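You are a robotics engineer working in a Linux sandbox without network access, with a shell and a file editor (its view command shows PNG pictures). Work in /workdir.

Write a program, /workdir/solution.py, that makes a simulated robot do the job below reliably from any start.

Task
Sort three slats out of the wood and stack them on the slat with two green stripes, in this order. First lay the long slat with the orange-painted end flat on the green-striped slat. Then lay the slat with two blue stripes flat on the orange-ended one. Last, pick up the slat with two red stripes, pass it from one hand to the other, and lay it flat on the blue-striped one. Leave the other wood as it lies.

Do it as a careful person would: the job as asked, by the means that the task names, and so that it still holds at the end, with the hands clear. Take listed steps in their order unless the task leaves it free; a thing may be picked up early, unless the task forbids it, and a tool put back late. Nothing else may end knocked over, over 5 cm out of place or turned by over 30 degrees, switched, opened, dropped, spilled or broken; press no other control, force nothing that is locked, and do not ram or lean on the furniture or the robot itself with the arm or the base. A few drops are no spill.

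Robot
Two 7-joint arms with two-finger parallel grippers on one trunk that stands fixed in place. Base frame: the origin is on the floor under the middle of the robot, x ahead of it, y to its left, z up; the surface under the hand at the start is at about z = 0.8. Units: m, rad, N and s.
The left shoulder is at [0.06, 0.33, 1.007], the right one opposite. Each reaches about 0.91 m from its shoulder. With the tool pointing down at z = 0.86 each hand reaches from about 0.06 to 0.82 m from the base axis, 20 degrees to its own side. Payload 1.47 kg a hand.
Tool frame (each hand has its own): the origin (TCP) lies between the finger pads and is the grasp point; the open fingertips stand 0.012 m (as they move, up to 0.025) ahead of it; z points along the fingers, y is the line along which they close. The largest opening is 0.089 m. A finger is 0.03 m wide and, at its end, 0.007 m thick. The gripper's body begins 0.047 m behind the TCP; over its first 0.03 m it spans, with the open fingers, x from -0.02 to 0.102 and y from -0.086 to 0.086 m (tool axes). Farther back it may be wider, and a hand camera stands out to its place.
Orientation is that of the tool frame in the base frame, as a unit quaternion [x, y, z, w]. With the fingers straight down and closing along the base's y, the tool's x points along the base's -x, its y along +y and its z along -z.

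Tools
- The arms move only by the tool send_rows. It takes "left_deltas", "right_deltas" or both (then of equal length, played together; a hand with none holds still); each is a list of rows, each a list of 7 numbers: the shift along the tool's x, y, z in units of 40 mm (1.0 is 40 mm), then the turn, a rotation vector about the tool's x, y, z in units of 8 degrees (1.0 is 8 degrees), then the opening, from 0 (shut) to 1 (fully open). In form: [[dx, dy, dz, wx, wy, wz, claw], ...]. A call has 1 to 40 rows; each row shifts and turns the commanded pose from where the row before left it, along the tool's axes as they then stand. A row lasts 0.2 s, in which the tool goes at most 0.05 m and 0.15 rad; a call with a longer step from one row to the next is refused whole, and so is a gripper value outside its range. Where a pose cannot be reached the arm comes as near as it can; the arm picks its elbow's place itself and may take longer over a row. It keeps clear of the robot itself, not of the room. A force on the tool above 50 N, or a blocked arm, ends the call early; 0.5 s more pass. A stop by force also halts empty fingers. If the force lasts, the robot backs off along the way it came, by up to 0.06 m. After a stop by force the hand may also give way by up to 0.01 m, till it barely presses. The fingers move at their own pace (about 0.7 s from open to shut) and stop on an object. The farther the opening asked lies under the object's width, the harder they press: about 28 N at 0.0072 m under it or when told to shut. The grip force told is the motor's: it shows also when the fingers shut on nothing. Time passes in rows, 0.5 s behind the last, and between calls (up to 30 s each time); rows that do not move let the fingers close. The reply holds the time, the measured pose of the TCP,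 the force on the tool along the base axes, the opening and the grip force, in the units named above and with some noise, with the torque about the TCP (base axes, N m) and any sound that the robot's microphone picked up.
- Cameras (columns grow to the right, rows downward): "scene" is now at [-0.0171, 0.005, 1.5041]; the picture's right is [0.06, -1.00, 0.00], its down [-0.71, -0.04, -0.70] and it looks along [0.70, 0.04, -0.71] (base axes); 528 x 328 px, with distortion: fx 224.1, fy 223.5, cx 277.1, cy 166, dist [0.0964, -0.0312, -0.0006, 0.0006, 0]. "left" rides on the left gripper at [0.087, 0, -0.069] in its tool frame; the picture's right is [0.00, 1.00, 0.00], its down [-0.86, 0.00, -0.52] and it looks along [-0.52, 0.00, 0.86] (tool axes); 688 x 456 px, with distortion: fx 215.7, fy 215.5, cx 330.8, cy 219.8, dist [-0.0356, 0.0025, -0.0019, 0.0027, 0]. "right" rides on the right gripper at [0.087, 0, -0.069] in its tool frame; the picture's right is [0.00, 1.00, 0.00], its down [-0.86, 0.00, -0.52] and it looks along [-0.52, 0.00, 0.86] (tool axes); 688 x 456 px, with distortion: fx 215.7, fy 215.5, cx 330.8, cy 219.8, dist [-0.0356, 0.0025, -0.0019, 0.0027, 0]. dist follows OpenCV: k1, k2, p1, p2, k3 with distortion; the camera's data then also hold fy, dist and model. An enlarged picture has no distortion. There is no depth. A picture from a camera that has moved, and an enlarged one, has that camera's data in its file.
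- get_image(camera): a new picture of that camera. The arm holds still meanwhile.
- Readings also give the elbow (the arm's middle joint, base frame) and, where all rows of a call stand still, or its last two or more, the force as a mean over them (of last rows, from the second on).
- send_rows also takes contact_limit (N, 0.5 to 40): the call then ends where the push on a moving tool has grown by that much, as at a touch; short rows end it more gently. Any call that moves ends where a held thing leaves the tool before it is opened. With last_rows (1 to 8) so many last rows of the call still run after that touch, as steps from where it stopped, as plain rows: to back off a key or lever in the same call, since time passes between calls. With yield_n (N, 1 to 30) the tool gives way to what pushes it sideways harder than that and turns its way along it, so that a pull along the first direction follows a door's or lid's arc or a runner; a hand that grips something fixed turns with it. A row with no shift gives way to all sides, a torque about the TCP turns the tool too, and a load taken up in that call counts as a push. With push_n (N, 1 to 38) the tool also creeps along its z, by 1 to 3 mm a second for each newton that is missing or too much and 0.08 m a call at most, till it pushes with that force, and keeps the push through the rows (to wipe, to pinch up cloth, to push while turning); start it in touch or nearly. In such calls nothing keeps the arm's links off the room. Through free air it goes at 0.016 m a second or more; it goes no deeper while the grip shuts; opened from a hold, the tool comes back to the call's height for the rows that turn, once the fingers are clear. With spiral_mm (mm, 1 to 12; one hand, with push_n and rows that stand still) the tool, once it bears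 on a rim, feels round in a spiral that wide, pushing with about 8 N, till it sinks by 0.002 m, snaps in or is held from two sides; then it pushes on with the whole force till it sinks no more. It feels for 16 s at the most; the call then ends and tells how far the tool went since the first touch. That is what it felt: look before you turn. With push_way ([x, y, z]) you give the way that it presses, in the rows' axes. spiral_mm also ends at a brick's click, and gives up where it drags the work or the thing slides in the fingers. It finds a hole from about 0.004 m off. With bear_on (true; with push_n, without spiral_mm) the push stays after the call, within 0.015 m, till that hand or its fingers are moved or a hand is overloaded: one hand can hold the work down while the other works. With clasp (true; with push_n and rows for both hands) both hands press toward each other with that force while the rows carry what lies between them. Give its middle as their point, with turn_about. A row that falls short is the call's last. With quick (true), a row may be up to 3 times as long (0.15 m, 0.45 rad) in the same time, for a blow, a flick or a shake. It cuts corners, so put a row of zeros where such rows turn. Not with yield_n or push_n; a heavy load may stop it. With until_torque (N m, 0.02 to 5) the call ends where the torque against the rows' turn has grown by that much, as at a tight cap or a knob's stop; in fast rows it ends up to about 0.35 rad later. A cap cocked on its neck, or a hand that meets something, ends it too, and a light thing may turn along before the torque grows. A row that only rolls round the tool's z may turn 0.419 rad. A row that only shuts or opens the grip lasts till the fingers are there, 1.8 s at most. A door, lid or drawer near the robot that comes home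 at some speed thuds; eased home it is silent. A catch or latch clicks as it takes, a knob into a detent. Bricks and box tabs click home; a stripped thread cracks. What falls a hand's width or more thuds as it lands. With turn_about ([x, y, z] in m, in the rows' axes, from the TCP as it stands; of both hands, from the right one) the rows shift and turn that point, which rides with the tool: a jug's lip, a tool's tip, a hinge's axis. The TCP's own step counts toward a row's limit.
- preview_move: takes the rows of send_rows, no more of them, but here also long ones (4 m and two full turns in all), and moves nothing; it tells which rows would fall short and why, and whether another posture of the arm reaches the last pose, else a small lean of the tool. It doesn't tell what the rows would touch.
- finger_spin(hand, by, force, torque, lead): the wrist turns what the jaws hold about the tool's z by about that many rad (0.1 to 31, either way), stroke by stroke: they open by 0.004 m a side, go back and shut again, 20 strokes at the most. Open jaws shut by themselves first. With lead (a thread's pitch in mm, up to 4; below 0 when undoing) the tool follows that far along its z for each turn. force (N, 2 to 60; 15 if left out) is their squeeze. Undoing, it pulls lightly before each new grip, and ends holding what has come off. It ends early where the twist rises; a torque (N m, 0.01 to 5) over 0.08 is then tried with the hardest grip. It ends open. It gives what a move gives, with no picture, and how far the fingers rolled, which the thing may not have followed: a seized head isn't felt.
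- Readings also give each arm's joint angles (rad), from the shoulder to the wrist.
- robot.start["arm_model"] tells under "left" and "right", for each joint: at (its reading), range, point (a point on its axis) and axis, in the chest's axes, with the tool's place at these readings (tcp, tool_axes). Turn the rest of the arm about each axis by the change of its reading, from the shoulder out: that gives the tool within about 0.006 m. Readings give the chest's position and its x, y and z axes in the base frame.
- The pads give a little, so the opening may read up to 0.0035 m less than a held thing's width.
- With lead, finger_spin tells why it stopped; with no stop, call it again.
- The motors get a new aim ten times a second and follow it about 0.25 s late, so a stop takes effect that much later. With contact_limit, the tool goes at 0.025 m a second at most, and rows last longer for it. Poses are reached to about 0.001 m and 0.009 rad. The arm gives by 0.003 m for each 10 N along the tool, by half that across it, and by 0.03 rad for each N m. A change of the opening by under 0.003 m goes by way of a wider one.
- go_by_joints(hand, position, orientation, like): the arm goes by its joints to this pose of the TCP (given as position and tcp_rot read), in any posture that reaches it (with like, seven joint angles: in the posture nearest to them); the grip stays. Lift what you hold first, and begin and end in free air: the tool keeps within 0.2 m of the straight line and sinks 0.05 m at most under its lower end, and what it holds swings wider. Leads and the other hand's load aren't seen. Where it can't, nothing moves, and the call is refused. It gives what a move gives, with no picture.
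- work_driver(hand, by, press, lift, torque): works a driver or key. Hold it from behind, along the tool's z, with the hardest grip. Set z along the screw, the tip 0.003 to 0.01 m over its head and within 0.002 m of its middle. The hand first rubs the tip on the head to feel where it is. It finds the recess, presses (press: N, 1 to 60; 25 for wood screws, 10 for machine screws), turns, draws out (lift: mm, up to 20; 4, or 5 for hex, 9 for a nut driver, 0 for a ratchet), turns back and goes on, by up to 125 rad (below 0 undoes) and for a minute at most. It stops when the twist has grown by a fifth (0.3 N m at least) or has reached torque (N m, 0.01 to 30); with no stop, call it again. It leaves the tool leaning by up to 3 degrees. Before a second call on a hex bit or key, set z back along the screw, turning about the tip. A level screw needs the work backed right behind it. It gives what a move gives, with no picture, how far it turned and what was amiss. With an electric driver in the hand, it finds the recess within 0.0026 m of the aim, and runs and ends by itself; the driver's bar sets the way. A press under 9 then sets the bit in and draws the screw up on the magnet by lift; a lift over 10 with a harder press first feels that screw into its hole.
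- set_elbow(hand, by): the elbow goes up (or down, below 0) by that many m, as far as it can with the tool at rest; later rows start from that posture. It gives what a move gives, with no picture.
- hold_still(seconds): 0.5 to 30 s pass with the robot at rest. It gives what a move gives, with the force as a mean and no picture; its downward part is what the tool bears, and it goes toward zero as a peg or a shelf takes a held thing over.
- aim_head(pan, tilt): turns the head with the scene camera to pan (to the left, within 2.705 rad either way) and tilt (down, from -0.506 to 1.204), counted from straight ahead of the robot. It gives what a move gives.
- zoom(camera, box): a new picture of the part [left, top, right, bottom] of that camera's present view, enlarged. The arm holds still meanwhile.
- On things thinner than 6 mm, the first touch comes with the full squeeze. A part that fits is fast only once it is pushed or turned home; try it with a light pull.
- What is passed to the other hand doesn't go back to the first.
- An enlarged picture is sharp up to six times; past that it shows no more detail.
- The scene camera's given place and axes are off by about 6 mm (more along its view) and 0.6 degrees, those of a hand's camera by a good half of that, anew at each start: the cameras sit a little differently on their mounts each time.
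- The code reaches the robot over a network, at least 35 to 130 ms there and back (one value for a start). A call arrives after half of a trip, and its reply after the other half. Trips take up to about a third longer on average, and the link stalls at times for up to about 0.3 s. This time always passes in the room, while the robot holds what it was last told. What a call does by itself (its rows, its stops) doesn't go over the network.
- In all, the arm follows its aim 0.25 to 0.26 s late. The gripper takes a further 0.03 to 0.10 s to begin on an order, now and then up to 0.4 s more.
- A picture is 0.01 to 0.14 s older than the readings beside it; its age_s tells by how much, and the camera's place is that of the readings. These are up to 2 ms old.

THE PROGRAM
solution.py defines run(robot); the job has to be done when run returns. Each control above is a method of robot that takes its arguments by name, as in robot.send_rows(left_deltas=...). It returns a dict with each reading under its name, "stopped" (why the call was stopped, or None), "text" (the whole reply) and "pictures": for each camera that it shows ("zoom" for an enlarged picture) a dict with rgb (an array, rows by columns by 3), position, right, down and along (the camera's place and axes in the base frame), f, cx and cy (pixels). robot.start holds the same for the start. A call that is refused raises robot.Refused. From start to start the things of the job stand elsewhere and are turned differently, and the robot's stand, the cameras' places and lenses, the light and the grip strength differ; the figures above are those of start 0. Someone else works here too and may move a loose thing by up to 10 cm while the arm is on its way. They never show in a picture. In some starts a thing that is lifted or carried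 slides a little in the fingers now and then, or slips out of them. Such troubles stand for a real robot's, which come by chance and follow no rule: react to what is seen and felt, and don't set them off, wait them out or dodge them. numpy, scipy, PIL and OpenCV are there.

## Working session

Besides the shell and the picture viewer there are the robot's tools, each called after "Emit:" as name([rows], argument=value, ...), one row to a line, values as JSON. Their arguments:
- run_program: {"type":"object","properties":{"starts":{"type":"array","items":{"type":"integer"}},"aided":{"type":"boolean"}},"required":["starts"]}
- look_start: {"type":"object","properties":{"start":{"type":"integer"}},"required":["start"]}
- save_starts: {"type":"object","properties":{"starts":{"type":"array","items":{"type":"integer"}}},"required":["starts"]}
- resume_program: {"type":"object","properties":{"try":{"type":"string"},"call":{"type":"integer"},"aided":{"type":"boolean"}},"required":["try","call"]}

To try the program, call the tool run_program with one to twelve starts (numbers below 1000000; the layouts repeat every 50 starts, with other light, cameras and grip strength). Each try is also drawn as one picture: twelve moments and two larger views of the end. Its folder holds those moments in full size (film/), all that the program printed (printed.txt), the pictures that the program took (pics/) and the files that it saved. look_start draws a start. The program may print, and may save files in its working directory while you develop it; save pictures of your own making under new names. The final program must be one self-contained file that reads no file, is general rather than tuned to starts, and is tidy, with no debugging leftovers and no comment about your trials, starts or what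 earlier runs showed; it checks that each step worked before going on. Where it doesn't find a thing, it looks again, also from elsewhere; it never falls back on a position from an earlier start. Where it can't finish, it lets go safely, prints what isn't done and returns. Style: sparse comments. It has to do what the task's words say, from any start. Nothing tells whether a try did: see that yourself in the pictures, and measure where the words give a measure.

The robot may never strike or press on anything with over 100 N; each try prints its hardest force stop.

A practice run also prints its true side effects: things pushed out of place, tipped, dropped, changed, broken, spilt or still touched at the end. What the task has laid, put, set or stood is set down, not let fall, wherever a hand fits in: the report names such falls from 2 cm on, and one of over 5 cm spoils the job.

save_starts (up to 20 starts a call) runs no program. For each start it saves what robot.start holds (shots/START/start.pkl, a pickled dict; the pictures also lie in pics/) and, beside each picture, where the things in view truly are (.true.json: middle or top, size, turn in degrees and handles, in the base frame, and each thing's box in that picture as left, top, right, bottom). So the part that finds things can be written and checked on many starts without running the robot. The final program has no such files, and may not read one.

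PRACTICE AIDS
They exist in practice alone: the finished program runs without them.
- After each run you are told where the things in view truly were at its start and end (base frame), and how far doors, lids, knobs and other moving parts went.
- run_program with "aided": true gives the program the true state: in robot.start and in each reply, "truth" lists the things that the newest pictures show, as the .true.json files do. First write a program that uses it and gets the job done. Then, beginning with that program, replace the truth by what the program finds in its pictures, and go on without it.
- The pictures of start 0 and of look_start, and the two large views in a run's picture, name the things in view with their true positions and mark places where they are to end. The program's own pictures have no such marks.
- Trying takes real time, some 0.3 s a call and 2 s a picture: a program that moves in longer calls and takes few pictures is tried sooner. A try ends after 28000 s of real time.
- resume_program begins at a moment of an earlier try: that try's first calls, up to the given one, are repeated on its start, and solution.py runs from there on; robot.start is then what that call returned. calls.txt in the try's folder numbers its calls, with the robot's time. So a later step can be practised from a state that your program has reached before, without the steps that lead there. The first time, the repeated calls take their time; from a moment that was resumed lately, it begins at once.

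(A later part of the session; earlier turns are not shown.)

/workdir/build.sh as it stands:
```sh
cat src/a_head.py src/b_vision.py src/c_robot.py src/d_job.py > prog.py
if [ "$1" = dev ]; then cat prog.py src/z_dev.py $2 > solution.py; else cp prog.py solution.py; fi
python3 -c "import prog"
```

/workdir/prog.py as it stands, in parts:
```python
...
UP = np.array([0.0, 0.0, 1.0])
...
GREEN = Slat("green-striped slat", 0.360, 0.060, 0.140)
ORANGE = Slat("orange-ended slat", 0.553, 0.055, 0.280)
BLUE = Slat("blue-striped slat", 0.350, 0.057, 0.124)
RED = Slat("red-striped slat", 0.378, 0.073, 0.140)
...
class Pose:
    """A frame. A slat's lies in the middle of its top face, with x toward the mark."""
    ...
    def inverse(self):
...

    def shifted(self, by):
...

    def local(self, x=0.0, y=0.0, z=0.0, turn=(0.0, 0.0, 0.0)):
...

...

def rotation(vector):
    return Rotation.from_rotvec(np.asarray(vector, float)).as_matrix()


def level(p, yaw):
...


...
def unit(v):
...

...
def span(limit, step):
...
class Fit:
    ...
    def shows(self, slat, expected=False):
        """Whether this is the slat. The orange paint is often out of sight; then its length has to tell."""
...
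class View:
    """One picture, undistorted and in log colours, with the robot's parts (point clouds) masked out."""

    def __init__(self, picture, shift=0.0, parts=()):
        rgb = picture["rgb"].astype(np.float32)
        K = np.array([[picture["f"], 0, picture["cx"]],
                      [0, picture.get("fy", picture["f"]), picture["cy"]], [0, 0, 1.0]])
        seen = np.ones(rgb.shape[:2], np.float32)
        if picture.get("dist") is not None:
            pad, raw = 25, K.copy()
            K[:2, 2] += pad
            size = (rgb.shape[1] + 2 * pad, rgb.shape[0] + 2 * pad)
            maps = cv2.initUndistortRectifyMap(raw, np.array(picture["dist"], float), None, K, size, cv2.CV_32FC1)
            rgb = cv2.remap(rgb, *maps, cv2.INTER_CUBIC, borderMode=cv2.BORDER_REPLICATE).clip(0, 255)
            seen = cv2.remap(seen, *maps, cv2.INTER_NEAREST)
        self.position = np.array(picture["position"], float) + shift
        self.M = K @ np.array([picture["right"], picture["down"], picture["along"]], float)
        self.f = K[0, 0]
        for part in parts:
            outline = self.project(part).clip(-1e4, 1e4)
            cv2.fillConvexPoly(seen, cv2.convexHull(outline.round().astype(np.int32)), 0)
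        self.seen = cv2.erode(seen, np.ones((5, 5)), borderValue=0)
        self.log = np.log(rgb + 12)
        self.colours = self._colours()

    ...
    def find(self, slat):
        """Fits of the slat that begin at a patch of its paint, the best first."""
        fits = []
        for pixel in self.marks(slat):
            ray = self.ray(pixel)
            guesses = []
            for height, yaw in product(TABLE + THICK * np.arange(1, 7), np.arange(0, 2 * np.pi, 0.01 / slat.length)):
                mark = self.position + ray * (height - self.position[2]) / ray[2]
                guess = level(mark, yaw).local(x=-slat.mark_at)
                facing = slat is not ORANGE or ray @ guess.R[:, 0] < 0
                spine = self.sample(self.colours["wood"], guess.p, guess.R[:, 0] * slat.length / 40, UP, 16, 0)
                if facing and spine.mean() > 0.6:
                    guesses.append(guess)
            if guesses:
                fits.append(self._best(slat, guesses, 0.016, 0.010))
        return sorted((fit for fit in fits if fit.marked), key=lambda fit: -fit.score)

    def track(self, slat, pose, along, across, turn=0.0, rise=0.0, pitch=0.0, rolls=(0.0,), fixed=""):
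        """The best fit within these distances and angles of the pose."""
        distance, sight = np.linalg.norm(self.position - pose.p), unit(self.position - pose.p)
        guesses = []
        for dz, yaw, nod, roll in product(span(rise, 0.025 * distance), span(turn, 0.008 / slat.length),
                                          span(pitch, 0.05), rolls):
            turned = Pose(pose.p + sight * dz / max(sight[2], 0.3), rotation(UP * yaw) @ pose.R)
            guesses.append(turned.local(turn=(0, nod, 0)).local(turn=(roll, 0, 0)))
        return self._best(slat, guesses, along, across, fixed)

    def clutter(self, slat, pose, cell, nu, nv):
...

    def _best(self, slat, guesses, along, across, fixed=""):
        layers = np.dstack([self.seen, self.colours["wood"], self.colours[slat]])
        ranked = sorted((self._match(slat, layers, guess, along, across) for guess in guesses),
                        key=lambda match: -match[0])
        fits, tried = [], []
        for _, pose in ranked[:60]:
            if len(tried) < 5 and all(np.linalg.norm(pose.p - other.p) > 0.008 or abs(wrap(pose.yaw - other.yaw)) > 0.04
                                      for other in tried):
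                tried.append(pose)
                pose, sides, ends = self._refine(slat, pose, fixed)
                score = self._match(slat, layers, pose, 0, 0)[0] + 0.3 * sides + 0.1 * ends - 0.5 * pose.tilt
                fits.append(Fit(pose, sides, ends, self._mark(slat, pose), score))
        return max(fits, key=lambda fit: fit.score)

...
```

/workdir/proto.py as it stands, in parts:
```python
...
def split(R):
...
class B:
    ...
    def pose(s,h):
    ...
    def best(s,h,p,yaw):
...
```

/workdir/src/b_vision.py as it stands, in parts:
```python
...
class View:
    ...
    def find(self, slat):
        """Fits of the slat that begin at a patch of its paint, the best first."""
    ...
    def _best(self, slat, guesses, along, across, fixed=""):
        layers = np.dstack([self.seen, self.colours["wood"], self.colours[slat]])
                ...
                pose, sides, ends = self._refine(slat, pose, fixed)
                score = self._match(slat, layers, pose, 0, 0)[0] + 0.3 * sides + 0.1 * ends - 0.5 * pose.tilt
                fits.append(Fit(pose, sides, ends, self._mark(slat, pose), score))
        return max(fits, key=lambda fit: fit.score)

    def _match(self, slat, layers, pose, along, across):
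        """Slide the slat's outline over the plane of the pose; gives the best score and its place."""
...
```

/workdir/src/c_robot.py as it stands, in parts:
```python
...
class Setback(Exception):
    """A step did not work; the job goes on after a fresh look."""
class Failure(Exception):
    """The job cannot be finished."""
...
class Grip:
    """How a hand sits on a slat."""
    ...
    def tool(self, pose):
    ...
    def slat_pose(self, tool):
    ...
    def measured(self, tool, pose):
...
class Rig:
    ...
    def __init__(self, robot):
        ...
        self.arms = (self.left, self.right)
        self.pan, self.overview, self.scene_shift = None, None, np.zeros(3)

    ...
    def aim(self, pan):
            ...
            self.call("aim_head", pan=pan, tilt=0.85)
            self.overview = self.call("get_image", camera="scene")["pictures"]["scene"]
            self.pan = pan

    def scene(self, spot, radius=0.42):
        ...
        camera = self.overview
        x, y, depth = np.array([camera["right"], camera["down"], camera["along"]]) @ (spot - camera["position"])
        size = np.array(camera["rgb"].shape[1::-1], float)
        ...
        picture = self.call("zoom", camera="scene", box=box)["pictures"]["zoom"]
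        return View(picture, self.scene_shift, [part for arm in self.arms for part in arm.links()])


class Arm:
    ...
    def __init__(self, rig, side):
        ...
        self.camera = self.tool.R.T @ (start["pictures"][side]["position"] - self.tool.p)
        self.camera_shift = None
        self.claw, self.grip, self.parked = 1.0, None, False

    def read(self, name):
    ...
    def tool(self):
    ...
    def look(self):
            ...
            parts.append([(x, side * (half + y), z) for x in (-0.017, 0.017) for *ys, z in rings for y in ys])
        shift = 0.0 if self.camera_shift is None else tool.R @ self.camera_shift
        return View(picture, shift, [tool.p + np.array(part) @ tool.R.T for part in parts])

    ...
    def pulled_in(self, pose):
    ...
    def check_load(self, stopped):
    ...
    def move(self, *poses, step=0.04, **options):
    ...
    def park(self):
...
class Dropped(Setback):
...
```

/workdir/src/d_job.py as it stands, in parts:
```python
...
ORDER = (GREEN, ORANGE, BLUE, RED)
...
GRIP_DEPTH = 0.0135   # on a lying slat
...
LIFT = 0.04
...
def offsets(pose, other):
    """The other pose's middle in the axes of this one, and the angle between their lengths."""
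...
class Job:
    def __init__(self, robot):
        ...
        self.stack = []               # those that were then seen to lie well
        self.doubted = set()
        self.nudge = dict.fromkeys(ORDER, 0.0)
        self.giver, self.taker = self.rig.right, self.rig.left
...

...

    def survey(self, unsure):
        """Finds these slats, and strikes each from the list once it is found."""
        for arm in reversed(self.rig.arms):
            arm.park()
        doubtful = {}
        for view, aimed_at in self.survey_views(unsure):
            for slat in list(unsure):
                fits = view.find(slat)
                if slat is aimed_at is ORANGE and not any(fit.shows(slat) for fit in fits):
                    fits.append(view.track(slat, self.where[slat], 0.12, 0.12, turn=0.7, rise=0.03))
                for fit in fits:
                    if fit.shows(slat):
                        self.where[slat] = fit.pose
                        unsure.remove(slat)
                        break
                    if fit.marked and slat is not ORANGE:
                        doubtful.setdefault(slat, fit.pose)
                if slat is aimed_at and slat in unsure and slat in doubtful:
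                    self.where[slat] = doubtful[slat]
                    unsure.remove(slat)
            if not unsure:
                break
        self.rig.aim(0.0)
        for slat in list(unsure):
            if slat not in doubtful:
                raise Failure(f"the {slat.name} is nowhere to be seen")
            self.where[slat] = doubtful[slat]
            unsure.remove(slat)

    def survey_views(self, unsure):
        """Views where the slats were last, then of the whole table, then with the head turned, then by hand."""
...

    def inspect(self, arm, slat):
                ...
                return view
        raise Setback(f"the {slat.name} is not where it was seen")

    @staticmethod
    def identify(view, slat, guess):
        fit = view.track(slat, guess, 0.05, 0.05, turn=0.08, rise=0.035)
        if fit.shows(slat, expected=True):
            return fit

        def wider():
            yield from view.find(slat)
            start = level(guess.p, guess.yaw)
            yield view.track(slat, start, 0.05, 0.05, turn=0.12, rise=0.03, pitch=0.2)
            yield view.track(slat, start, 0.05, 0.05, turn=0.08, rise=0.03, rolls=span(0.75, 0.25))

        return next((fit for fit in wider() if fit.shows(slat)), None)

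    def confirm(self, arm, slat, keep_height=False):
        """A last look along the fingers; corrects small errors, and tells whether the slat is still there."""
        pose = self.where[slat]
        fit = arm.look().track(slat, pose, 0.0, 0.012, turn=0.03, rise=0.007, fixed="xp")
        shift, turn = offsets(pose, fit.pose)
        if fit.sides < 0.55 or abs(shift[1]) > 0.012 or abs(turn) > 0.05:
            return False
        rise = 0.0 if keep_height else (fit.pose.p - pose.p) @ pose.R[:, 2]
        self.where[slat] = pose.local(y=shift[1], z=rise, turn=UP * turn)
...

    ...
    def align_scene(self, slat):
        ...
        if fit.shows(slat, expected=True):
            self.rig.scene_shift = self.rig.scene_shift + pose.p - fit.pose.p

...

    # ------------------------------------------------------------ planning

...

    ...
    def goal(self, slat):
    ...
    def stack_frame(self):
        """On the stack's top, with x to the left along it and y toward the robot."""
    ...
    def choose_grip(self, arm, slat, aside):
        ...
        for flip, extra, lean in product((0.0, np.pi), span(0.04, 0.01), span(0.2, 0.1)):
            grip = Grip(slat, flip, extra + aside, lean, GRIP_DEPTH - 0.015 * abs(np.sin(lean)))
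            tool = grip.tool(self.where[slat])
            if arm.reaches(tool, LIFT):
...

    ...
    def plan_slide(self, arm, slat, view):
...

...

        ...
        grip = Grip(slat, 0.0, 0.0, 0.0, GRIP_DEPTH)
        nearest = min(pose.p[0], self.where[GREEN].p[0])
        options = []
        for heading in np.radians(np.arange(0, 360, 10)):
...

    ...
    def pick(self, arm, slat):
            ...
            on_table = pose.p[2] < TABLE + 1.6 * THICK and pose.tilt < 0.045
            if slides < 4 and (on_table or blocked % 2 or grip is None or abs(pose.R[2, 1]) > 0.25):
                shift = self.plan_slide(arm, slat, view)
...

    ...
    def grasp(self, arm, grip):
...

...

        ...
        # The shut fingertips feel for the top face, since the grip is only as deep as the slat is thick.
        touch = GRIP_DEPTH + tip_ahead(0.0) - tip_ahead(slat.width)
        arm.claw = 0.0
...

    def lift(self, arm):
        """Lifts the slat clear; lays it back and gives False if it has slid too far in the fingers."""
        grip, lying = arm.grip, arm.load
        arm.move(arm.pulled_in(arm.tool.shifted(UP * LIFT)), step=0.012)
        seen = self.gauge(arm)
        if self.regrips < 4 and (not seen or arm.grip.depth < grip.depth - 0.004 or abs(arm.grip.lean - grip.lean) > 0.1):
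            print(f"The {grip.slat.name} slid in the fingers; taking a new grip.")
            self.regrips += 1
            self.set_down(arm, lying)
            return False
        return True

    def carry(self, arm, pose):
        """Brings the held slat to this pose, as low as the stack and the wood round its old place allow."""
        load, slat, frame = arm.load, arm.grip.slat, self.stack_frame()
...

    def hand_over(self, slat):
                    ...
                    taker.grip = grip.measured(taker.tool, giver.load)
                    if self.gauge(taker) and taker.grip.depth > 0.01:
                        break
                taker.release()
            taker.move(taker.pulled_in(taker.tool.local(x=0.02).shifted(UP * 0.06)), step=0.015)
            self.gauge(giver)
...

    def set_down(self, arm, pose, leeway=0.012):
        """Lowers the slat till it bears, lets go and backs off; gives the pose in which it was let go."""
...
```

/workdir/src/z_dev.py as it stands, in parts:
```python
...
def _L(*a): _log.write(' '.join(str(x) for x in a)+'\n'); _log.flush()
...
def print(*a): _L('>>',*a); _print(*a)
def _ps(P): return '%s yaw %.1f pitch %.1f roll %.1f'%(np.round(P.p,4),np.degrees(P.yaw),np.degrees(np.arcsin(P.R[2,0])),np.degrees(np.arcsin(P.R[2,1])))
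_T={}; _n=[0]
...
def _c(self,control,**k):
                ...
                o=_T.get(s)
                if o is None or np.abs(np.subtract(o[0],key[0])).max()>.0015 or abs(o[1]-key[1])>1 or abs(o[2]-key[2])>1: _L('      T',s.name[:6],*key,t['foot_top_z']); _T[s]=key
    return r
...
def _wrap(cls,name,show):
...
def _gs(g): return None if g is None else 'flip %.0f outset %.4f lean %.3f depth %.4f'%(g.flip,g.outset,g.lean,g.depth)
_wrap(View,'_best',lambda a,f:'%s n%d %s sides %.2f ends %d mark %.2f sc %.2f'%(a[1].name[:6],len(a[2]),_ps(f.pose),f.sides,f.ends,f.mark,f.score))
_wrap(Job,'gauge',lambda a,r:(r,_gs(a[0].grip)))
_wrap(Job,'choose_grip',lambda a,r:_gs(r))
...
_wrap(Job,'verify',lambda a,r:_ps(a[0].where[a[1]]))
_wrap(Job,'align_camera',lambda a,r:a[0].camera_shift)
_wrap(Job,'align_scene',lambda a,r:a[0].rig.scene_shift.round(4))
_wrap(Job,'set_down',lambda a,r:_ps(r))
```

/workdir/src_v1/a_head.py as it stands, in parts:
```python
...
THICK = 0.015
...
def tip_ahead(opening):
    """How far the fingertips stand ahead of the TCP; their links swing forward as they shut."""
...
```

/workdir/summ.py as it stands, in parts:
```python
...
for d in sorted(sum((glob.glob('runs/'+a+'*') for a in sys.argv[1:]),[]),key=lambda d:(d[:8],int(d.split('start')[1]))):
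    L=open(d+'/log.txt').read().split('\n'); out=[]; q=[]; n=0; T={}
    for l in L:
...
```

```bash
cd /workdir && cp -r src src_v2 && python3 - <<'EOF'
import re
def sub(path, old, new, count=1):
    s=open(path).read()
    assert s.count(old)>=1, (path, old)
    if count==1: assert s.count(old)==1, (path, old, s.count(old))
    open(path,'w').write(s.replace(old,new))
A,B,C,D='src/a_head.py','src/b_vision.py','src/c_robot.py','src/d_job.py'
sub(A,'''def rotation(vector):''','''SAME = Pose(np.zeros(3), np.eye(3))


def rotation(vector):''')
sub(B,'''    def __init__(self, picture, shift=0.0, parts=()):''','''    def __init__(self, picture, correction=SAME, parts=()):''')
sub(B,'''        self.position = np.array(picture["position"], float) + shift
        self.M = K @ np.array([picture["right"], picture["down"], picture["along"]], float)
''','''        axes = np.column_stack([picture["right"], picture["down"], picture["along"]])
        camera = correction @ Pose(np.array(picture["position"], float), axes)
        self.position, self.M = camera.p, K @ camera.R.T
''')
sub(B,'''                fits.append(self._best(slat, guesses, 0.016, 0.010))
        return sorted((fit for fit in fits if fit.marked), key=lambda fit: -fit.score)

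    def track(self, slat, pose, along, across, turn=0.0, rise=0.0, pitch=0.0, rolls=(0.0,), fixed=""):
        """The best fit within these distances and angles of the pose."""
        distance, sight = np.linalg.norm(self.position - pose.p), unit(self.position - pose.p)
        guesses = []
        for dz, yaw, nod, roll in product(span(rise, 0.025 * distance), span(turn, 0.008 / slat.length),
                                          span(pitch, 0.05), rolls):
            turned = Pose(pose.p + sight * dz / max(sight[2], 0.3), rotation(UP * yaw) @ pose.R)
            guesses.append(turned.local(turn=(0, nod, 0)).local(turn=(roll, 0, 0)))
        return self._best(slat, guesses, along, across, fixed)
''','''                fits.append(self.best(slat, guesses, 0.016, 0.010))
        return sorted((fit for fit in fits if fit.marked or fit.shows(slat)), key=lambda fit: -fit.score)

    def track(self, slat, pose, along, across, turn=0.0, rise=0.0, pitch=0.0, roll=0.0, fixed=""):
        """The best fit within these distances and angles of the pose."""
        distance, sight = np.linalg.norm(self.position - pose.p), unit(self.position - pose.p)
        guesses = []
        for dz, yaw, nod, cant in product(span(rise, 0.025 * distance), span(turn, 0.008 / slat.length),
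                                          span(pitch, 0.05), span(roll, 0.1)):
            turned = Pose(pose.p + sight * dz / max(sight[2], 0.3), rotation(UP * yaw) @ pose.R)
            nodded = rotation(unit(np.cross(UP, turned.R[:, 0])) * nod) @ turned.R
            guesses.append(Pose(turned.p, nodded).local(turn=(cant, 0, 0)))
        return self.best(slat, guesses, along, across, fixed)

    def tilted(self, slat, fit):
        """The fit, or a clearly better one of the slat leaning on something."""
        for search in (dict(along=0.05, turn=0.04, pitch=0.2), dict(along=0.01, roll=0.9)) * 2:
            other = self.track(slat, fit.pose, across=0.016, rise=0.025, **search)
            if other.score > fit.score + 0.06:
                fit = other
            elif "roll" in search and fit.pose.tilt < 0.045:
                break
        return fit
''')
sub(B,'''    def _best(self, slat, guesses, along, across, fixed=""):
''','''    def best(self, slat, guesses, along, across, fixed=""):
        """The best fit from these guesses; the letters of xyz, r(oll), p(itch) and (ya)w in fixed stay as guessed."""
''')
sub(C,'''        self.pan, self.overview, self.scene_shift = None, None, np.zeros(3)''','''        self.pan, self.overview, self.scene_fix = None, None, SAME''')
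sub(C,'''View(picture, self.scene_shift,''','''View(picture, self.scene_fix,''')
sub(C,'''        self.camera_shift = None
''','''        self.camera_fix = SAME
''')
sub(C,'''        shift = 0.0 if self.camera_shift is None else tool.R @ self.camera_shift
        return View(picture, shift, [''','''        return View(picture, tool @ self.camera_fix @ tool.inverse(), [''')
sub(D,'''self.rig.scene_shift = self.rig.scene_shift + pose.p - fit.pose.p''','''self.rig.scene_fix = self.rig.scene_fix.shifted(pose.p - fit.pose.p)''')
EOF
sed -i 's/_wrap(View,._best./_wrap(View,"best"/; s/a\[0\].camera_shift/(a[0].camera_fix.p.round(4),Rotation.from_matrix(a[0].camera_fix.R).as_rotvec().round(4))/; s/scene_shift.round/scene_fix.p.round/' src/z_dev.py
sh build.sh
cat > off.py <<'EOF'
"""Offline helpers: rebuild a hand View from a saved picture."""
import json,glob,re,numpy as np
from PIL import Image
from prog import *
def load(path):
    path=path.replace('.png','').replace('.json','')
    p=json.load(open(path+'.json')); p['rgb']=np.array(Image.open(path+'.png').convert('RGB')); return p
def ps(P): return '%s yaw %.1f pitch %.1f roll %.1f'%(np.round(P.p,4),np.degrees(P.yaw),np.degrees(np.arcsin(P.R[2,0])),np.degrees(np.arcsin(P.R[2,1])))
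def fs(f): return 'None' if f is None else '%s sides %.2f ends %d mark %.2f sc %.2f'%(ps(f.pose),f.sides,f.ends,f.mark,f.score)
a=np.radians(31.2); MOUNT=np.array([[0,1,0],[-np.cos(a),0,-np.sin(a)],[-np.sin(a),0,np.cos(a)]]).T
def tool_of(p):
    R=Rotation.from_matrix(np.column_stack([p['right'],p['down'],p['along']])@MOUNT.T).as_matrix()
    return Pose(np.array(p['position'])-R@[0.087,0,-0.069],R)
class Stub:
    def __init__(s,p,opening):
        t=tool_of(p); s.p=p
        s.readings={'x_position':t.p,'x_tcp_rot':Rotation.from_matrix(t.R).as_quat(),'x_opening':opening}
    def call(s,*a,**k): return {'pictures':{'x':s.p}}
def arm_of(p,opening=0.089):
    a=Arm.__new__(Arm); a.rig=Stub(p,opening); a.side='x'; a.camera_fix=SAME; a.grip=None; return a
SL={'green-':GREEN,'orange':ORANGE,'blue-s':BLUE,'red-st':RED}
def looks(run):
    """(call number, picture path, following log lines, truth so far) for each hand picture."""
    pics=[f for f in sorted(glob.glob(run+'/pics/*.png')) if ('left' in f[-9:] or 'right' in f[-10:]) and not f.split('/')[-1].startswith('000')]
    L=open(run+'/log.txt').read().split('\n'); T={}; out=[]; cur=None
    for l in L:
        m=re.match(r'      T (\S+) (\[.*?\]) (\S+) (\S+) (\[.*\])',l)
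        if m: T[m[1]]=(np.array(eval(m[2])),float(m[3]),float(m[4]),eval(m[5])); 
        m=re.match(r'  #(\d+) (.*)',l)
        if m:
            if cur: cur[3]=dict(T)
            cur=None
            if m[2] in('get_image left','get_image right'): cur=[int(m[1]),pics[len(out)],[],None]; out.append(cur)
        elif cur and not l.startswith('      T'): cur[2].append(l)
    return out
def parse(l):
    m=re.match(r'_?best (\S+) n(\d+) \[(.*?)\] yaw (\S+) pitch (\S+) roll (\S+)',l)
    return m and (SL[m[1]],level([float(x) for x in m[3].split()],np.radians(float(m[4]))),m[1])
EOF
cat > t_tilt.py <<'EOF'
from off import *
import sys,time
from multiprocessing import Pool
def one(job):
    run,n,pic,lines,T=job
    slat,g,key=parse(lines[0])
    v=arm_of(load(pic)).look(); t=time.time()
    f=v.track(slat,g,0.05,0.05,turn=0.08,rise=0.035); t1=time.time()
    h=v.tilted(slat,f)
    tr=T.get(key)
    s='%s #%d %s true %s'%(run[5:],n,key,tr)
    if h is not f or tr[2]>3: return s+'\n    flat '+fs(f)+'\n    tilt '+fs(h)+' %.1fs %.1fs'%(t1-t,time.time()-t1)
    return ''
jobs=[(r,*x) for a in sys.argv[1:] for r in sorted(glob.glob('runs/'+a+'*')) for x in looks(r) if x[2] and parse(x[2][0]) and json.load(open(x[1][:-3]+'json'))['position'][2]>1.03]
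print(len(jobs))
cv2.setNumThreads(1)
with Pool(8) as p:
    for s in p.map(one,jobs):
        if s: print(s)
EOF
nproc; time OMP_NUM_THREADS=1 python3 t_tilt.py 009 007 008
```

```text
2Traceback (most recent call last):
  File "/workdir/t_tilt.py", line 14, in <module>
    jobs=[(r,*x) for a in sys.argv[1:] for r in sorted(glob.glob('runs/'+a+'*')) for x in looks(r) if x[2] and parse(x[2][0]) and json.load(open(x[1][:-3]+'json'))['position'][2]>1.03]
                                                                                          ~~~~~^^^
  File "/workdir/off.py", line 25, in looks
    L=open(run+'/log.txt').read().split('\n'); T={}; out=[]; cur=None
      ~~~~^^^^^^^^^^^^^^^^
FileNotFoundError: [Errno 2] No such file or directory: 'runs/008_start2/log.txt'

real	0m1.802s
user	0m1.078s
sys	0m0.218s
```

```bash
cd /workdir && sed -i 's/Pool(8)/Pool(2)/' t_tilt.py && time OMP_NUM_THREADS=1 python3 t_tilt.py 009 007
```

```text
57
009_start2 #52 orange true (array([0.608, 0.005, 0.842]), 74.0, 12.0, [0.802, 0.882])
    flat [0.6027 0.0113 0.8659] yaw 74.0 pitch 4.0 roll -0.0 sides 0.84 ends 1 mark 0.88 sc 1.38
    tilt [0.6061 0.0068 0.849 ] yaw 74.6 pitch 5.8 roll -11.8 sides 0.89 ends 2 mark 0.94 sc 1.84 1.3s 6.3s
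009_start2 #56 orange true (array([0.608, 0.005, 0.842]), 74.0, 12.0, [0.802, 0.882])
    flat [0.6069 0.0019 0.8337] yaw 74.9 pitch 4.6 roll 0.1 sides 0.89 ends 1 mark 0.00 sc 1.26
    tilt [0.6097 0.0079 0.8462] yaw 74.7 pitch 5.7 roll -10.3 sides 1.00 ends 2 mark 0.00 sc 1.49 1.6s 7.4s
009_start2 #66 orange true (array([0.608, 0.005, 0.842]), 74.0, 12.0, [0.802, 0.882])
    flat [0.6123 0.019  0.841 ] yaw 75.6 pitch 2.3 roll 0.2 sides 0.74 ends 2 mark 0.00 sc 1.31
    tilt [0.609  0.0087 0.843 ] yaw 74.8 pitch 5.1 roll -6.4 sides 1.00 ends 2 mark 0.00 sc 1.49 1.5s 7.8s
009_start2 #68 orange true (array([0.608, 0.005, 0.842]), 74.0, 12.0, [0.802, 0.882])
    flat [0.6097 0.0097 0.8457] yaw 74.6 pitch 4.9 roll -0.2 sides 0.95 ends 2 mark 0.00 sc 1.32
    tilt [0.6097 0.0097 0.8457] yaw 74.6 pitch 4.9 roll -0.2 sides 0.95 ends 2 mark 0.00 sc 1.32 1.5s 7.1s
009_start7 #37 orange true (array([ 0.44 , -0.112,  0.815]), 73.0, 17.0, [0.8, 0.83])
    flat [ 0.4438 -0.1004  0.8286] yaw -106.9 pitch -0.1 roll -0.1 sides 0.95 ends 2 mark 0.00 sc 1.36
    tilt [ 0.4392 -0.1094  0.8191] yaw -106.8 pitch 0.1 roll -11.8 sides 0.95 ends 2 mark 0.00 sc 1.57 1.4s 7.3s
real	2m21.927s
user	4m9.066s
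sys	0m0.974s
```

```bash
cd /workdir && cat > ed.py <<'EOF'
def sub(path, old, new, count=1):
    s=open(path).read()
    assert s.count(old)>=1, (path, old)
    if count==1: assert s.count(old)==1, (path, old, s.count(old))
    open(path,'w').write(s.replace(old,new))
def between(path, start, end, new):
    s=open(path).read(); i=s.index(start); j=s.index(end,i)
    open(path,'w').write(s[:i]+new+s[j:])
A,B,C,D,Z='src/a_head.py','src/b_vision.py','src/c_robot.py','src/d_job.py','src/z_dev.py'
EOF
python3 - <<'EOF'
from ed import *
sub(B,'''                score = self._match(slat, layers, pose, 0, 0)[0] + 0.3 * sides + 0.1 * ends - 0.5 * pose.tilt
''','''                unlikely = 0.4 * min(pose.tilt, 0.1) + 0.1 * pose.tilt
                score = self._match(slat, layers, pose, 0, 0)[0] + 0.3 * sides + 0.1 * ends - unlikely
''')
between(D,'    def survey(self, unsure):','    def survey_views','''    def survey(self, unsure):
        """Finds these slats, and strikes each from the list once there is a place to look at closely."""
        for arm in reversed(self.rig.arms):
            arm.park()
        doubtful = {}
        for view, aimed_at in self.survey_views(unsure):
            for slat in list(unsure):
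                fits = view.find(slat)
                if slat is aimed_at is ORANGE and not any(fit.shows(slat) for fit in fits):
                    fits.append(view.tilted(slat, view.track(slat, self.where[slat], 0.15, 0.15, turn=0.7, rise=0.03)))
                sure = next((fit.pose for fit in fits if fit.shows(slat)), None)
                for fit in fits:
                    tried = any(np.linalg.norm(fit.pose.p - p) < 0.03 for p in self.absent[slat])
                    if not tried and (fit.sides >= 0.6 if slat is ORANGE else fit.marked):
                        doubtful.setdefault(slat, fit.pose)
                if sure or (slat is aimed_at and slat in doubtful):
                    self.where[slat] = sure or doubtful[slat]
                    unsure.remove(slat)
            if not unsure:
                break
        self.rig.aim(0.0)
        for slat in list(unsure):
            if slat not in doubtful:
                raise Failure(f"the {slat.name} is nowhere to be seen")
            self.where[slat] = doubtful[slat]
            unsure.remove(slat)

''')
sub(D,'''        raise Setback(f"the {slat.name} is not where it was seen")
''','''        self.absent[slat].append(self.where[slat].p)
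        raise Setback(f"the {slat.name} is not where it was seen")
''')
sub(D,'''        self.doubted = set()
''','''        self.absent = {slat: [] for slat in ORDER}  # where each was looked for in vain
        self.doubted = set()
''')
between(D,'    @staticmethod\n    def identify','    def confirm','''    @staticmethod
    def identify(view, slat, guess):
        fit = view.tilted(slat, view.track(slat, guess, 0.05, 0.05, turn=0.08, rise=0.035))
        if fit.shows(slat, expected=True):
            return fit

        def wider():
            yield from view.find(slat)[:2]
            yield view.track(slat, level(guess.p, guess.yaw), 0.07, 0.07, turn=0.12, rise=0.04, pitch=0.2)
            yield view.track(slat, level(guess.p, guess.yaw), 0.05, 0.05, turn=0.04, rise=0.03, roll=0.9)

        return next((fit for fit in (view.tilted(slat, fit) for fit in wider()) if fit.shows(slat)), None)

''')
between(D,'    @staticmethod\n    def gauge','    # ------------------------------------------------------------ planning','''    @staticmethod
    def align_camera(arm):
        """Takes out the hand camera's error by the slat that it has just gripped, whose place is known."""
        tool, load = arm.tool, arm.load
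        if load.tilt < 0.03:
            fit = arm.look().track(arm.grip.slat, load, 0.0, 0.008, turn=0.02, rise=0.008, fixed="rp")
            seen = fit.pose.local(x=(load.p - fit.pose.p) @ fit.pose.R[:, 0])
            if fit.sides >= 0.7 and np.linalg.norm(load.p - seen.p) < 0.011 and abs(offsets(load, seen)[1]) < 0.025:
                arm.camera_fix = tool.inverse() @ load @ seen.inverse() @ tool @ arm.camera_fix

    @staticmethod
    def gauge(arm):
        """Updates how deep and at what angle the slat sits in the fingers."""
        grip, view = arm.grip, arm.look()
        arm.check_load(None)
        guesses = [replace(grip, depth=depth, lean=grip.lean + tip).slat_pose(arm.tool)
                   for depth, tip in product(np.arange(grip.depth + 0.002, 0.0, -0.002), span(0.24, 0.04))]
        fit = view.best(grip.slat, guesses, 0.0, 0.0, fixed="yrw")
        if fit.sides >= 0.6:
            arm.grip = replace(grip.measured(arm.tool, fit.pose), outset=grip.outset)

''')
between(D,'''    @staticmethod
    def align_camera(arm):
        """Takes out the hand camera's error by the first''','    def carry','''    def lift(self, arm):
        """Lifts the slat clear; lays it back and gives False if it has slid too far in the fingers."""
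        grip, lying = arm.grip, arm.load
        height = LIFT + abs(lying.R[2, :2]) @ [grip.slat.length, grip.slat.width] / 2
        arm.move(arm.pulled_in(arm.tool.shifted(UP * height)), step=0.012)
        self.gauge(arm)
        if self.regrips < 4 and (arm.grip.depth < grip.depth - 0.004 or abs(arm.grip.lean - grip.lean) > 0.1):
            print(f"The {grip.slat.name} slid in the fingers; taking a new grip.")
            self.regrips += 1
            self.set_down(arm, lying)
            return False
        return True

''')
sub(D,'''                    if self.gauge(taker) and taker.grip.depth > 0.01:
                        break
''','''                    self.gauge(taker)
                    if taker.grip.depth > 0.01:
                        break
''')
sub(D,'''            grip = Grip(slat, flip, extra + aside, lean, GRIP_DEPTH - 0.015 * abs(np.sin(lean)))
''','''            depth = GRIP_DEPTH - 0.015 * abs(np.sin(lean)) - 0.007 * abs(self.where[slat].R[2, 1])
            grip = Grip(slat, flip, extra + aside, lean, depth)
''')
sub(D,'''abs(pose.R[2, 1]) > 0.25):''','''abs(pose.R[2, 1]) > 0.4):''')
sub(D,'''        nearest = min(pose.p[0], self.where[GREEN].p[0])
''','''        nearest = min(pose.p[0], self.where[GREEN].p[0]) - 0.03
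''')
sub(D,'''        touch = GRIP_DEPTH + tip_ahead(0.0)''','''        touch = GRIP_DEPTH + tip_ahead(0.0)''')
sub(Z,'''_wrap(Job,'gauge',lambda a,r:(r,_gs(a[0].grip)))''','''def _err(arm):
    s=arm.grip.slat
    if s not in _T: return ''
    c,y,t=_T[s]; return 'dz %.1f tilt %.1f/%s'%((arm.load.local(z=-THICK/2).p[2]-c[2])*1000,np.degrees(arm.load.tilt),t)
_wrap(Job,'gauge',lambda a,r:(True,_gs(a[0].grip),_err(a[0])))''')
sub(Z,"np.abs(np.subtract(o[0],key[0])).max()>.0015","np.abs(np.subtract(o[0],key[0])).max()>.0005")
EOF
sh build.sh
cat > t_gauge.py <<'EOF'
from off import *
import sys
# replay align + gauge on the saved pictures
for run in sorted(sum((glob.glob('runs/'+a+'*') for a in sys.argv[1:]),[])):
    fix={'left':SAME,'right':SAME}; grips={}
    for n,pic,lines,T in looks(run):
        tag=[l for l in lines if l.startswith(('gauge','grasp'))]
        if not tag or 'flip' not in tag[0] or not parse(lines[0]): continue
        side=pic.split('_')[-1][:-4]; slat,_,key=parse(lines[0])
        m=re.search(r'flip (\d) outset (\S+) lean (\S+) depth ([\d.]+)',tag[0])
        g=Grip(slat,np.pi*(m[1]=='3'),float(m[2]),float(m[3]),float(m[4]))
        a=arm_of(load(pic),slat.width); a.camera_fix=fix[side]
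        if tag[0].startswith('grasp'):
            a.grip=grips[side]=g; Job.align_camera(a); fix[side]=a.camera_fix
            print(run[5:],n,key,'align',a.camera_fix.p.round(4),np.degrees(Rotation.from_matrix(a.camera_fix.R).as_rotvec()).round(2)); continue
        old=grips.get(side)
        if old is None or old.slat is not slat or abs(old.outset-g.outset)>0.005: old=replace(g,depth=0.0135 if abs(g.outset)<0.05 else 0.022,lean=0 if abs(g.outset)<0.05 else -0.2)
        a.grip=old
        fits=[]; b=View.best
        View.best=lambda *x,**k:(fits.append(b(*x,**k)),fits[-1])[1]
        Job.gauge(a); View.best=b; grips[side]=a.grip
        c,y,t,_=T[key]
        print('      %d %s %s depth %.1f (was %.1f) lean %.3f (was %.3f) sides %.2f  dz %.1f tilt %.1f/%s'%(n,side,key,a.grip.depth*1e3,g.depth*1e3,a.grip.lean,g.lean,fits[-1].sides,(a.load.local(z=-THICK/2).p[2]-c[2])*1e3,np.degrees(a.load.tilt),t))
EOF
python3 t_gauge.py 009_start7 009_start8 009_start3 009_start0
```

```text
009_start0 24 orange align [-0.     -0.0039 -0.001 ] [-0.   -0.    0.06]
      26 left orange depth 10.9 (was 15.3) lean -0.001 (was -0.069) sides 0.69  dz -1.4 tilt 0.1/2.0
      29 left orange depth 12.2 (was 12.1) lean 0.001 (was -0.003) sides 1.00  dz -0.3 tilt 4.0/4.0
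      31 left orange depth 12.4 (was 12.4) lean 0.002 (was -0.003) sides 1.00  dz 0.1 tilt 0.5/2.0
009_start0 62 blue-s align [ 0.     -0.001  -0.0024] [ 0.  0. -0.]
      64 right blue-s depth 14.6 (was 14.6) lean 0.004 (was 0.003) sides 1.00  dz -0.9 tilt 0.0/0.0
      67 right blue-s depth 14.6 (was 14.8) lean 0.005 (was 0.003) sides 1.00  dz 0.2 tilt 0.2/0.0
      69 right blue-s depth 14.6 (was 14.2) lean 0.006 (was 0.003) sides 1.00  dz -1.1 tilt 0.2/0.0
      102 right red-st depth 12.1 (was 11.7) lean 0.004 (was -0.003) sides 1.00  dz -0.9 tilt 0.3/0.0
      106 right red-st depth 12.2 (was 11.6) lean 0.004 (was -0.003) sides 1.00  dz -0.0 tilt 0.3/0.0
      110 left red-st depth 22.3 (was 22.8) lean -0.194 (was -0.197) sides 1.00  dz 1.5 tilt 0.5/0.0
      114 left red-st depth 22.4 (was 22.7) lean -0.200 (was -0.201) sides 1.00  dz 0.8 tilt 0.3/1.0
      116 left red-st depth 22.4 (was 22.7) lean -0.198 (was -0.197) sides 1.00  dz 1.3 tilt 0.1/0.0
009_start3 26 orange align [-0.     -0.0012  0.0009] [ 0.    0.   -0.09]
      28 left orange depth 13.0 (was 26.3) lean -0.006 (was 0.003) sides 0.71  dz -0.5 tilt 0.7/2.0
      31 left orange depth 6.7 (was 6.2) lean 0.013 (was 0.003) sides 1.00  dz 0.6 tilt 0.8/1.0
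      33 left orange depth 6.3 (was 5.7) lean 0.016 (was 0.003) sides 1.00  dz -0.8 tilt 0.5/1.0
009_start3 65 blue-s align [ 0.      0.0014 -0.0042] [-0.   -0.    0.05]
      67 right blue-s depth 13.6 (was 14.0) lean 0.000 (was 0.004) sides 1.00  dz -0.7 tilt 0.4/0.0
      70 right blue-s depth 13.6 (was 14.3) lean 0.002 (was 0.004) sides 1.00  dz -0.1 tilt 0.5/1.0
      72 right blue-s depth 13.4 (was 14.3) lean -0.002 (was 0.004) sides 0.89  dz -0.7 tilt 0.6/0.0
      106 right red-st depth 13.3 (was 13.1) lean 0.004 (was 0.000) sides 1.00  dz -0.0 tilt 0.2/0.0
      110 right red-st depth 6.7 (was 6.5) lean 0.004 (was 0.000) sides 1.00  dz -0.2 tilt 0.4/0.0
      114 left red-st depth 22.5 (was 26.3) lean -0.197 (was -0.230) sides 1.00  dz 0.8 tilt 0.2/0.0
      119 left red-st depth 22.4 (was 22.5) lean -0.200 (was -0.201) sides 1.00  dz 0.5 tilt 0.8/1.0
      121 left red-st depth 22.4 (was 22.4) lean -0.200 (was -0.202) sides 1.00  dz -0.0 tilt 0.7/1.0
009_start7 25 orange align [-0.     -0.0004 -0.0068] [-0.    0.   -0.04]
      27 left orange depth 12.8 (was 20.7) lean -0.007 (was -0.082) sides 0.62  dz -0.8 tilt 0.3/2.0
      30 left orange depth 7.8 (was 7.9) lean 0.003 (was 0.002) sides 1.00  dz 0.6 tilt 4.8/5.0
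009_start8 25 orange align [-0.     -0.      0.0008] [ 0.    0.   -0.23]
      27 left orange depth 13.1 (was 13.8) lean 0.005 (was 0.009) sides 0.77  dz -0.9 tilt 0.2/2.0
      30 left orange depth 13.8 (was 13.7) lean 0.014 (was 0.009) sides 1.00  dz 0.2 tilt 0.6/2.0
      32 left orange depth 13.9 (was 13.6) lean 0.011 (was 0.009) sides 1.00  dz 0.2 tilt 0.1/2.0
009_start8 63 blue-s align [ 0.     -0.0009  0.0022] [-0.    0.   -0.22]
      65 right blue-s depth 13.7 (was 13.6) lean -0.000 (was -0.001) sides 1.00  dz -0.2 tilt 0.1/0.0
      68 right blue-s depth 13.7 (was 13.6) lean 0.000 (was -0.001) sides 1.00  dz -0.3 tilt 0.2/0.0
      70 right blue-s depth 13.5 (was 13.2) lean -0.003 (was -0.001) sides 1.00  dz -1.1 tilt 0.1/0.0
      101 right red-st depth 13.8 (was 13.6) lean 0.004 (was 0.003) sides 1.00  dz -0.1 tilt 0.4/0.0
      105 right red-st depth 13.9 (was 13.5) lean 0.005 (was 0.003) sides 0.92  dz 0.2 tilt 0.2/0.0
      109 left red-st depth 22.0 (was 22.2) lean -0.186 (was -0.194) sides 1.00  dz 0.6 tilt 0.6/0.0
      112 right red-st depth 13.6 (was 13.3) lean 0.006 (was 0.003) sides 0.92  dz -0.1 tilt 0.2/0.0
      114 right red-st depth 13.6 (was 13.3) lean 0.006 (was 0.003) sides 0.92  dz -0.1 tilt 0.2/0.0
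      118 left red-st depth 21.4 (was 20.8) lean -0.191 (was -0.195) sides 1.00  dz 0.2 tilt 0.5/0.0
      121 right red-st depth 13.6 (was 13.5) lean 0.004 (was 0.003) sides 0.92  dz -0.3 tilt 0.3/0.0
      123 right red-st depth 13.6 (was 13.4) lean 0.004 (was 0.003) sides 0.92  dz -0.3 tilt 0.3/0.0
      127 left red-st depth 18.4 (was 21.7) lean -0.123 (was -0.190) sides 0.78  dz 5.6 tilt 4.4/0.0
      132 left red-st depth 21.4 (was 21.7) lean -0.184 (was -0.190) sides 1.00  dz 1.4 tilt 0.5/0.0
      134 left red-st depth 21.3 (was 17.5) lean -0.187 (was -0.144) sides 0.82  dz 0.6 tilt 0.7/0.0
```

```bash
cd /workdir && sed -i 's/fit = view.best(grip.slat, guesses, 0.0, 0.0, fixed="yrw")/fit = view.best(grip.slat, guesses, 0.012, 0.0, fixed="yrw")/' src/d_job.py && sh build.sh && python3 t_gauge.py 009_start8 009_start7 | cut -c1-120 | tail -16
cat > x_drop.py <<'EOF'

# ---- practice only: let each slat fall once at a random place near the stack, to test the recovery
_done=set(); _carry=Job.carry; _rng=[]
def _dropping(self,arm,pose):
    slat=arm.grip.slat
    if not _rng: _rng.append(np.random.default_rng(int(abs(self.rig.robot.start['right_position'][1])*1e4)+SEED))
    rng=_rng[0]
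    if slat not in _done and np.linalg.norm((pose.p-self.goal(slat).p)[:2])<0.01:
        _done.add(slat); f=self.stack_frame()
        y=rng.choice([-0.06,-0.05,-0.04,-0.035,-0.03,0.04]); x=rng.uniform(-0.08,0.08); w=rng.choice([0,0,0.1,-0.1,0.3,-0.3])
        spot=Pose(pose.p+f.R@[x,y,0],rotation(UP*w)@pose.R)
        _L('>> TEST DROP',slat.name,round(x,3),y,w)
        _carry(self,arm,spot); arm.claw=1.0
        self.rig.call('send_rows',**{arm.side+'_deltas':[[0,0,0,0,0,0,1.0]]}); self.rig.call('hold_still',seconds=0.8)
        fallen,arm.grip=arm.load,None
        raise Dropped(slat,fallen,arm)
    _carry(self,arm,pose)
Job.carry=_dropping
SEED=0
EOF
sh build.sh dev x_drop.py
```

```text
      32 left orange depth 13.9 (was 13.6) lean 0.011 (was 0.009) sides 1.00  dz 0.2 tilt 0.1/2.0
009_start8 63 blue-s align [ 0.     -0.0009  0.0022] [-0.    0.   -0.22]
      65 right blue-s depth 13.7 (was 13.6) lean 0.000 (was -0.001) sides 1.00  dz -0.2 tilt 0.1/0.0
      68 right blue-s depth 13.7 (was 13.6) lean 0.000 (was -0.001) sides 1.00  dz -0.3 tilt 0.2/0.0
      70 right blue-s depth 13.5 (was 13.2) lean -0.003 (was -0.001) sides 1.00  dz -1.1 tilt 0.1/0.0
      101 right red-st depth 13.8 (was 13.6) lean 0.004 (was 0.003) sides 1.00  dz -0.1 tilt 0.4/0.0
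      105 right red-st depth 13.9 (was 13.5) lean 0.005 (was 0.003) sides 0.92  dz 0.2 tilt 0.2/0.0
      109 left red-st depth 22.3 (was 22.2) lean -0.190 (was -0.194) sides 1.00  dz 0.5 tilt 0.4/0.0
      112 right red-st depth 13.6 (was 13.3) lean 0.006 (was 0.003) sides 0.92  dz -0.1 tilt 0.2/0.0
      114 right red-st depth 13.6 (was 13.3) lean 0.006 (was 0.003) sides 0.92  dz -0.1 tilt 0.2/0.0
      118 left red-st depth 21.7 (was 20.8) lean -0.196 (was -0.195) sides 1.00  dz 0.0 tilt 0.2/0.0
      121 right red-st depth 13.6 (was 13.5) lean 0.004 (was 0.003) sides 0.92  dz -0.3 tilt 0.3/0.0
      123 right red-st depth 13.6 (was 13.4) lean 0.004 (was 0.003) sides 0.92  dz -0.3 tilt 0.3/0.0
      127 left red-st depth 22.5 (was 21.7) lean -0.195 (was -0.190) sides 0.91  dz -0.2 tilt 0.4/0.0
      132 left red-st depth 22.5 (was 21.7) lean -0.198 (was -0.190) sides 0.91  dz 0.5 tilt 0.6/0.0
      134 left red-st depth 21.4 (was 17.5) lean -0.187 (was -0.144) sides 0.82  dz 0.5 tilt 0.7/0.0
```

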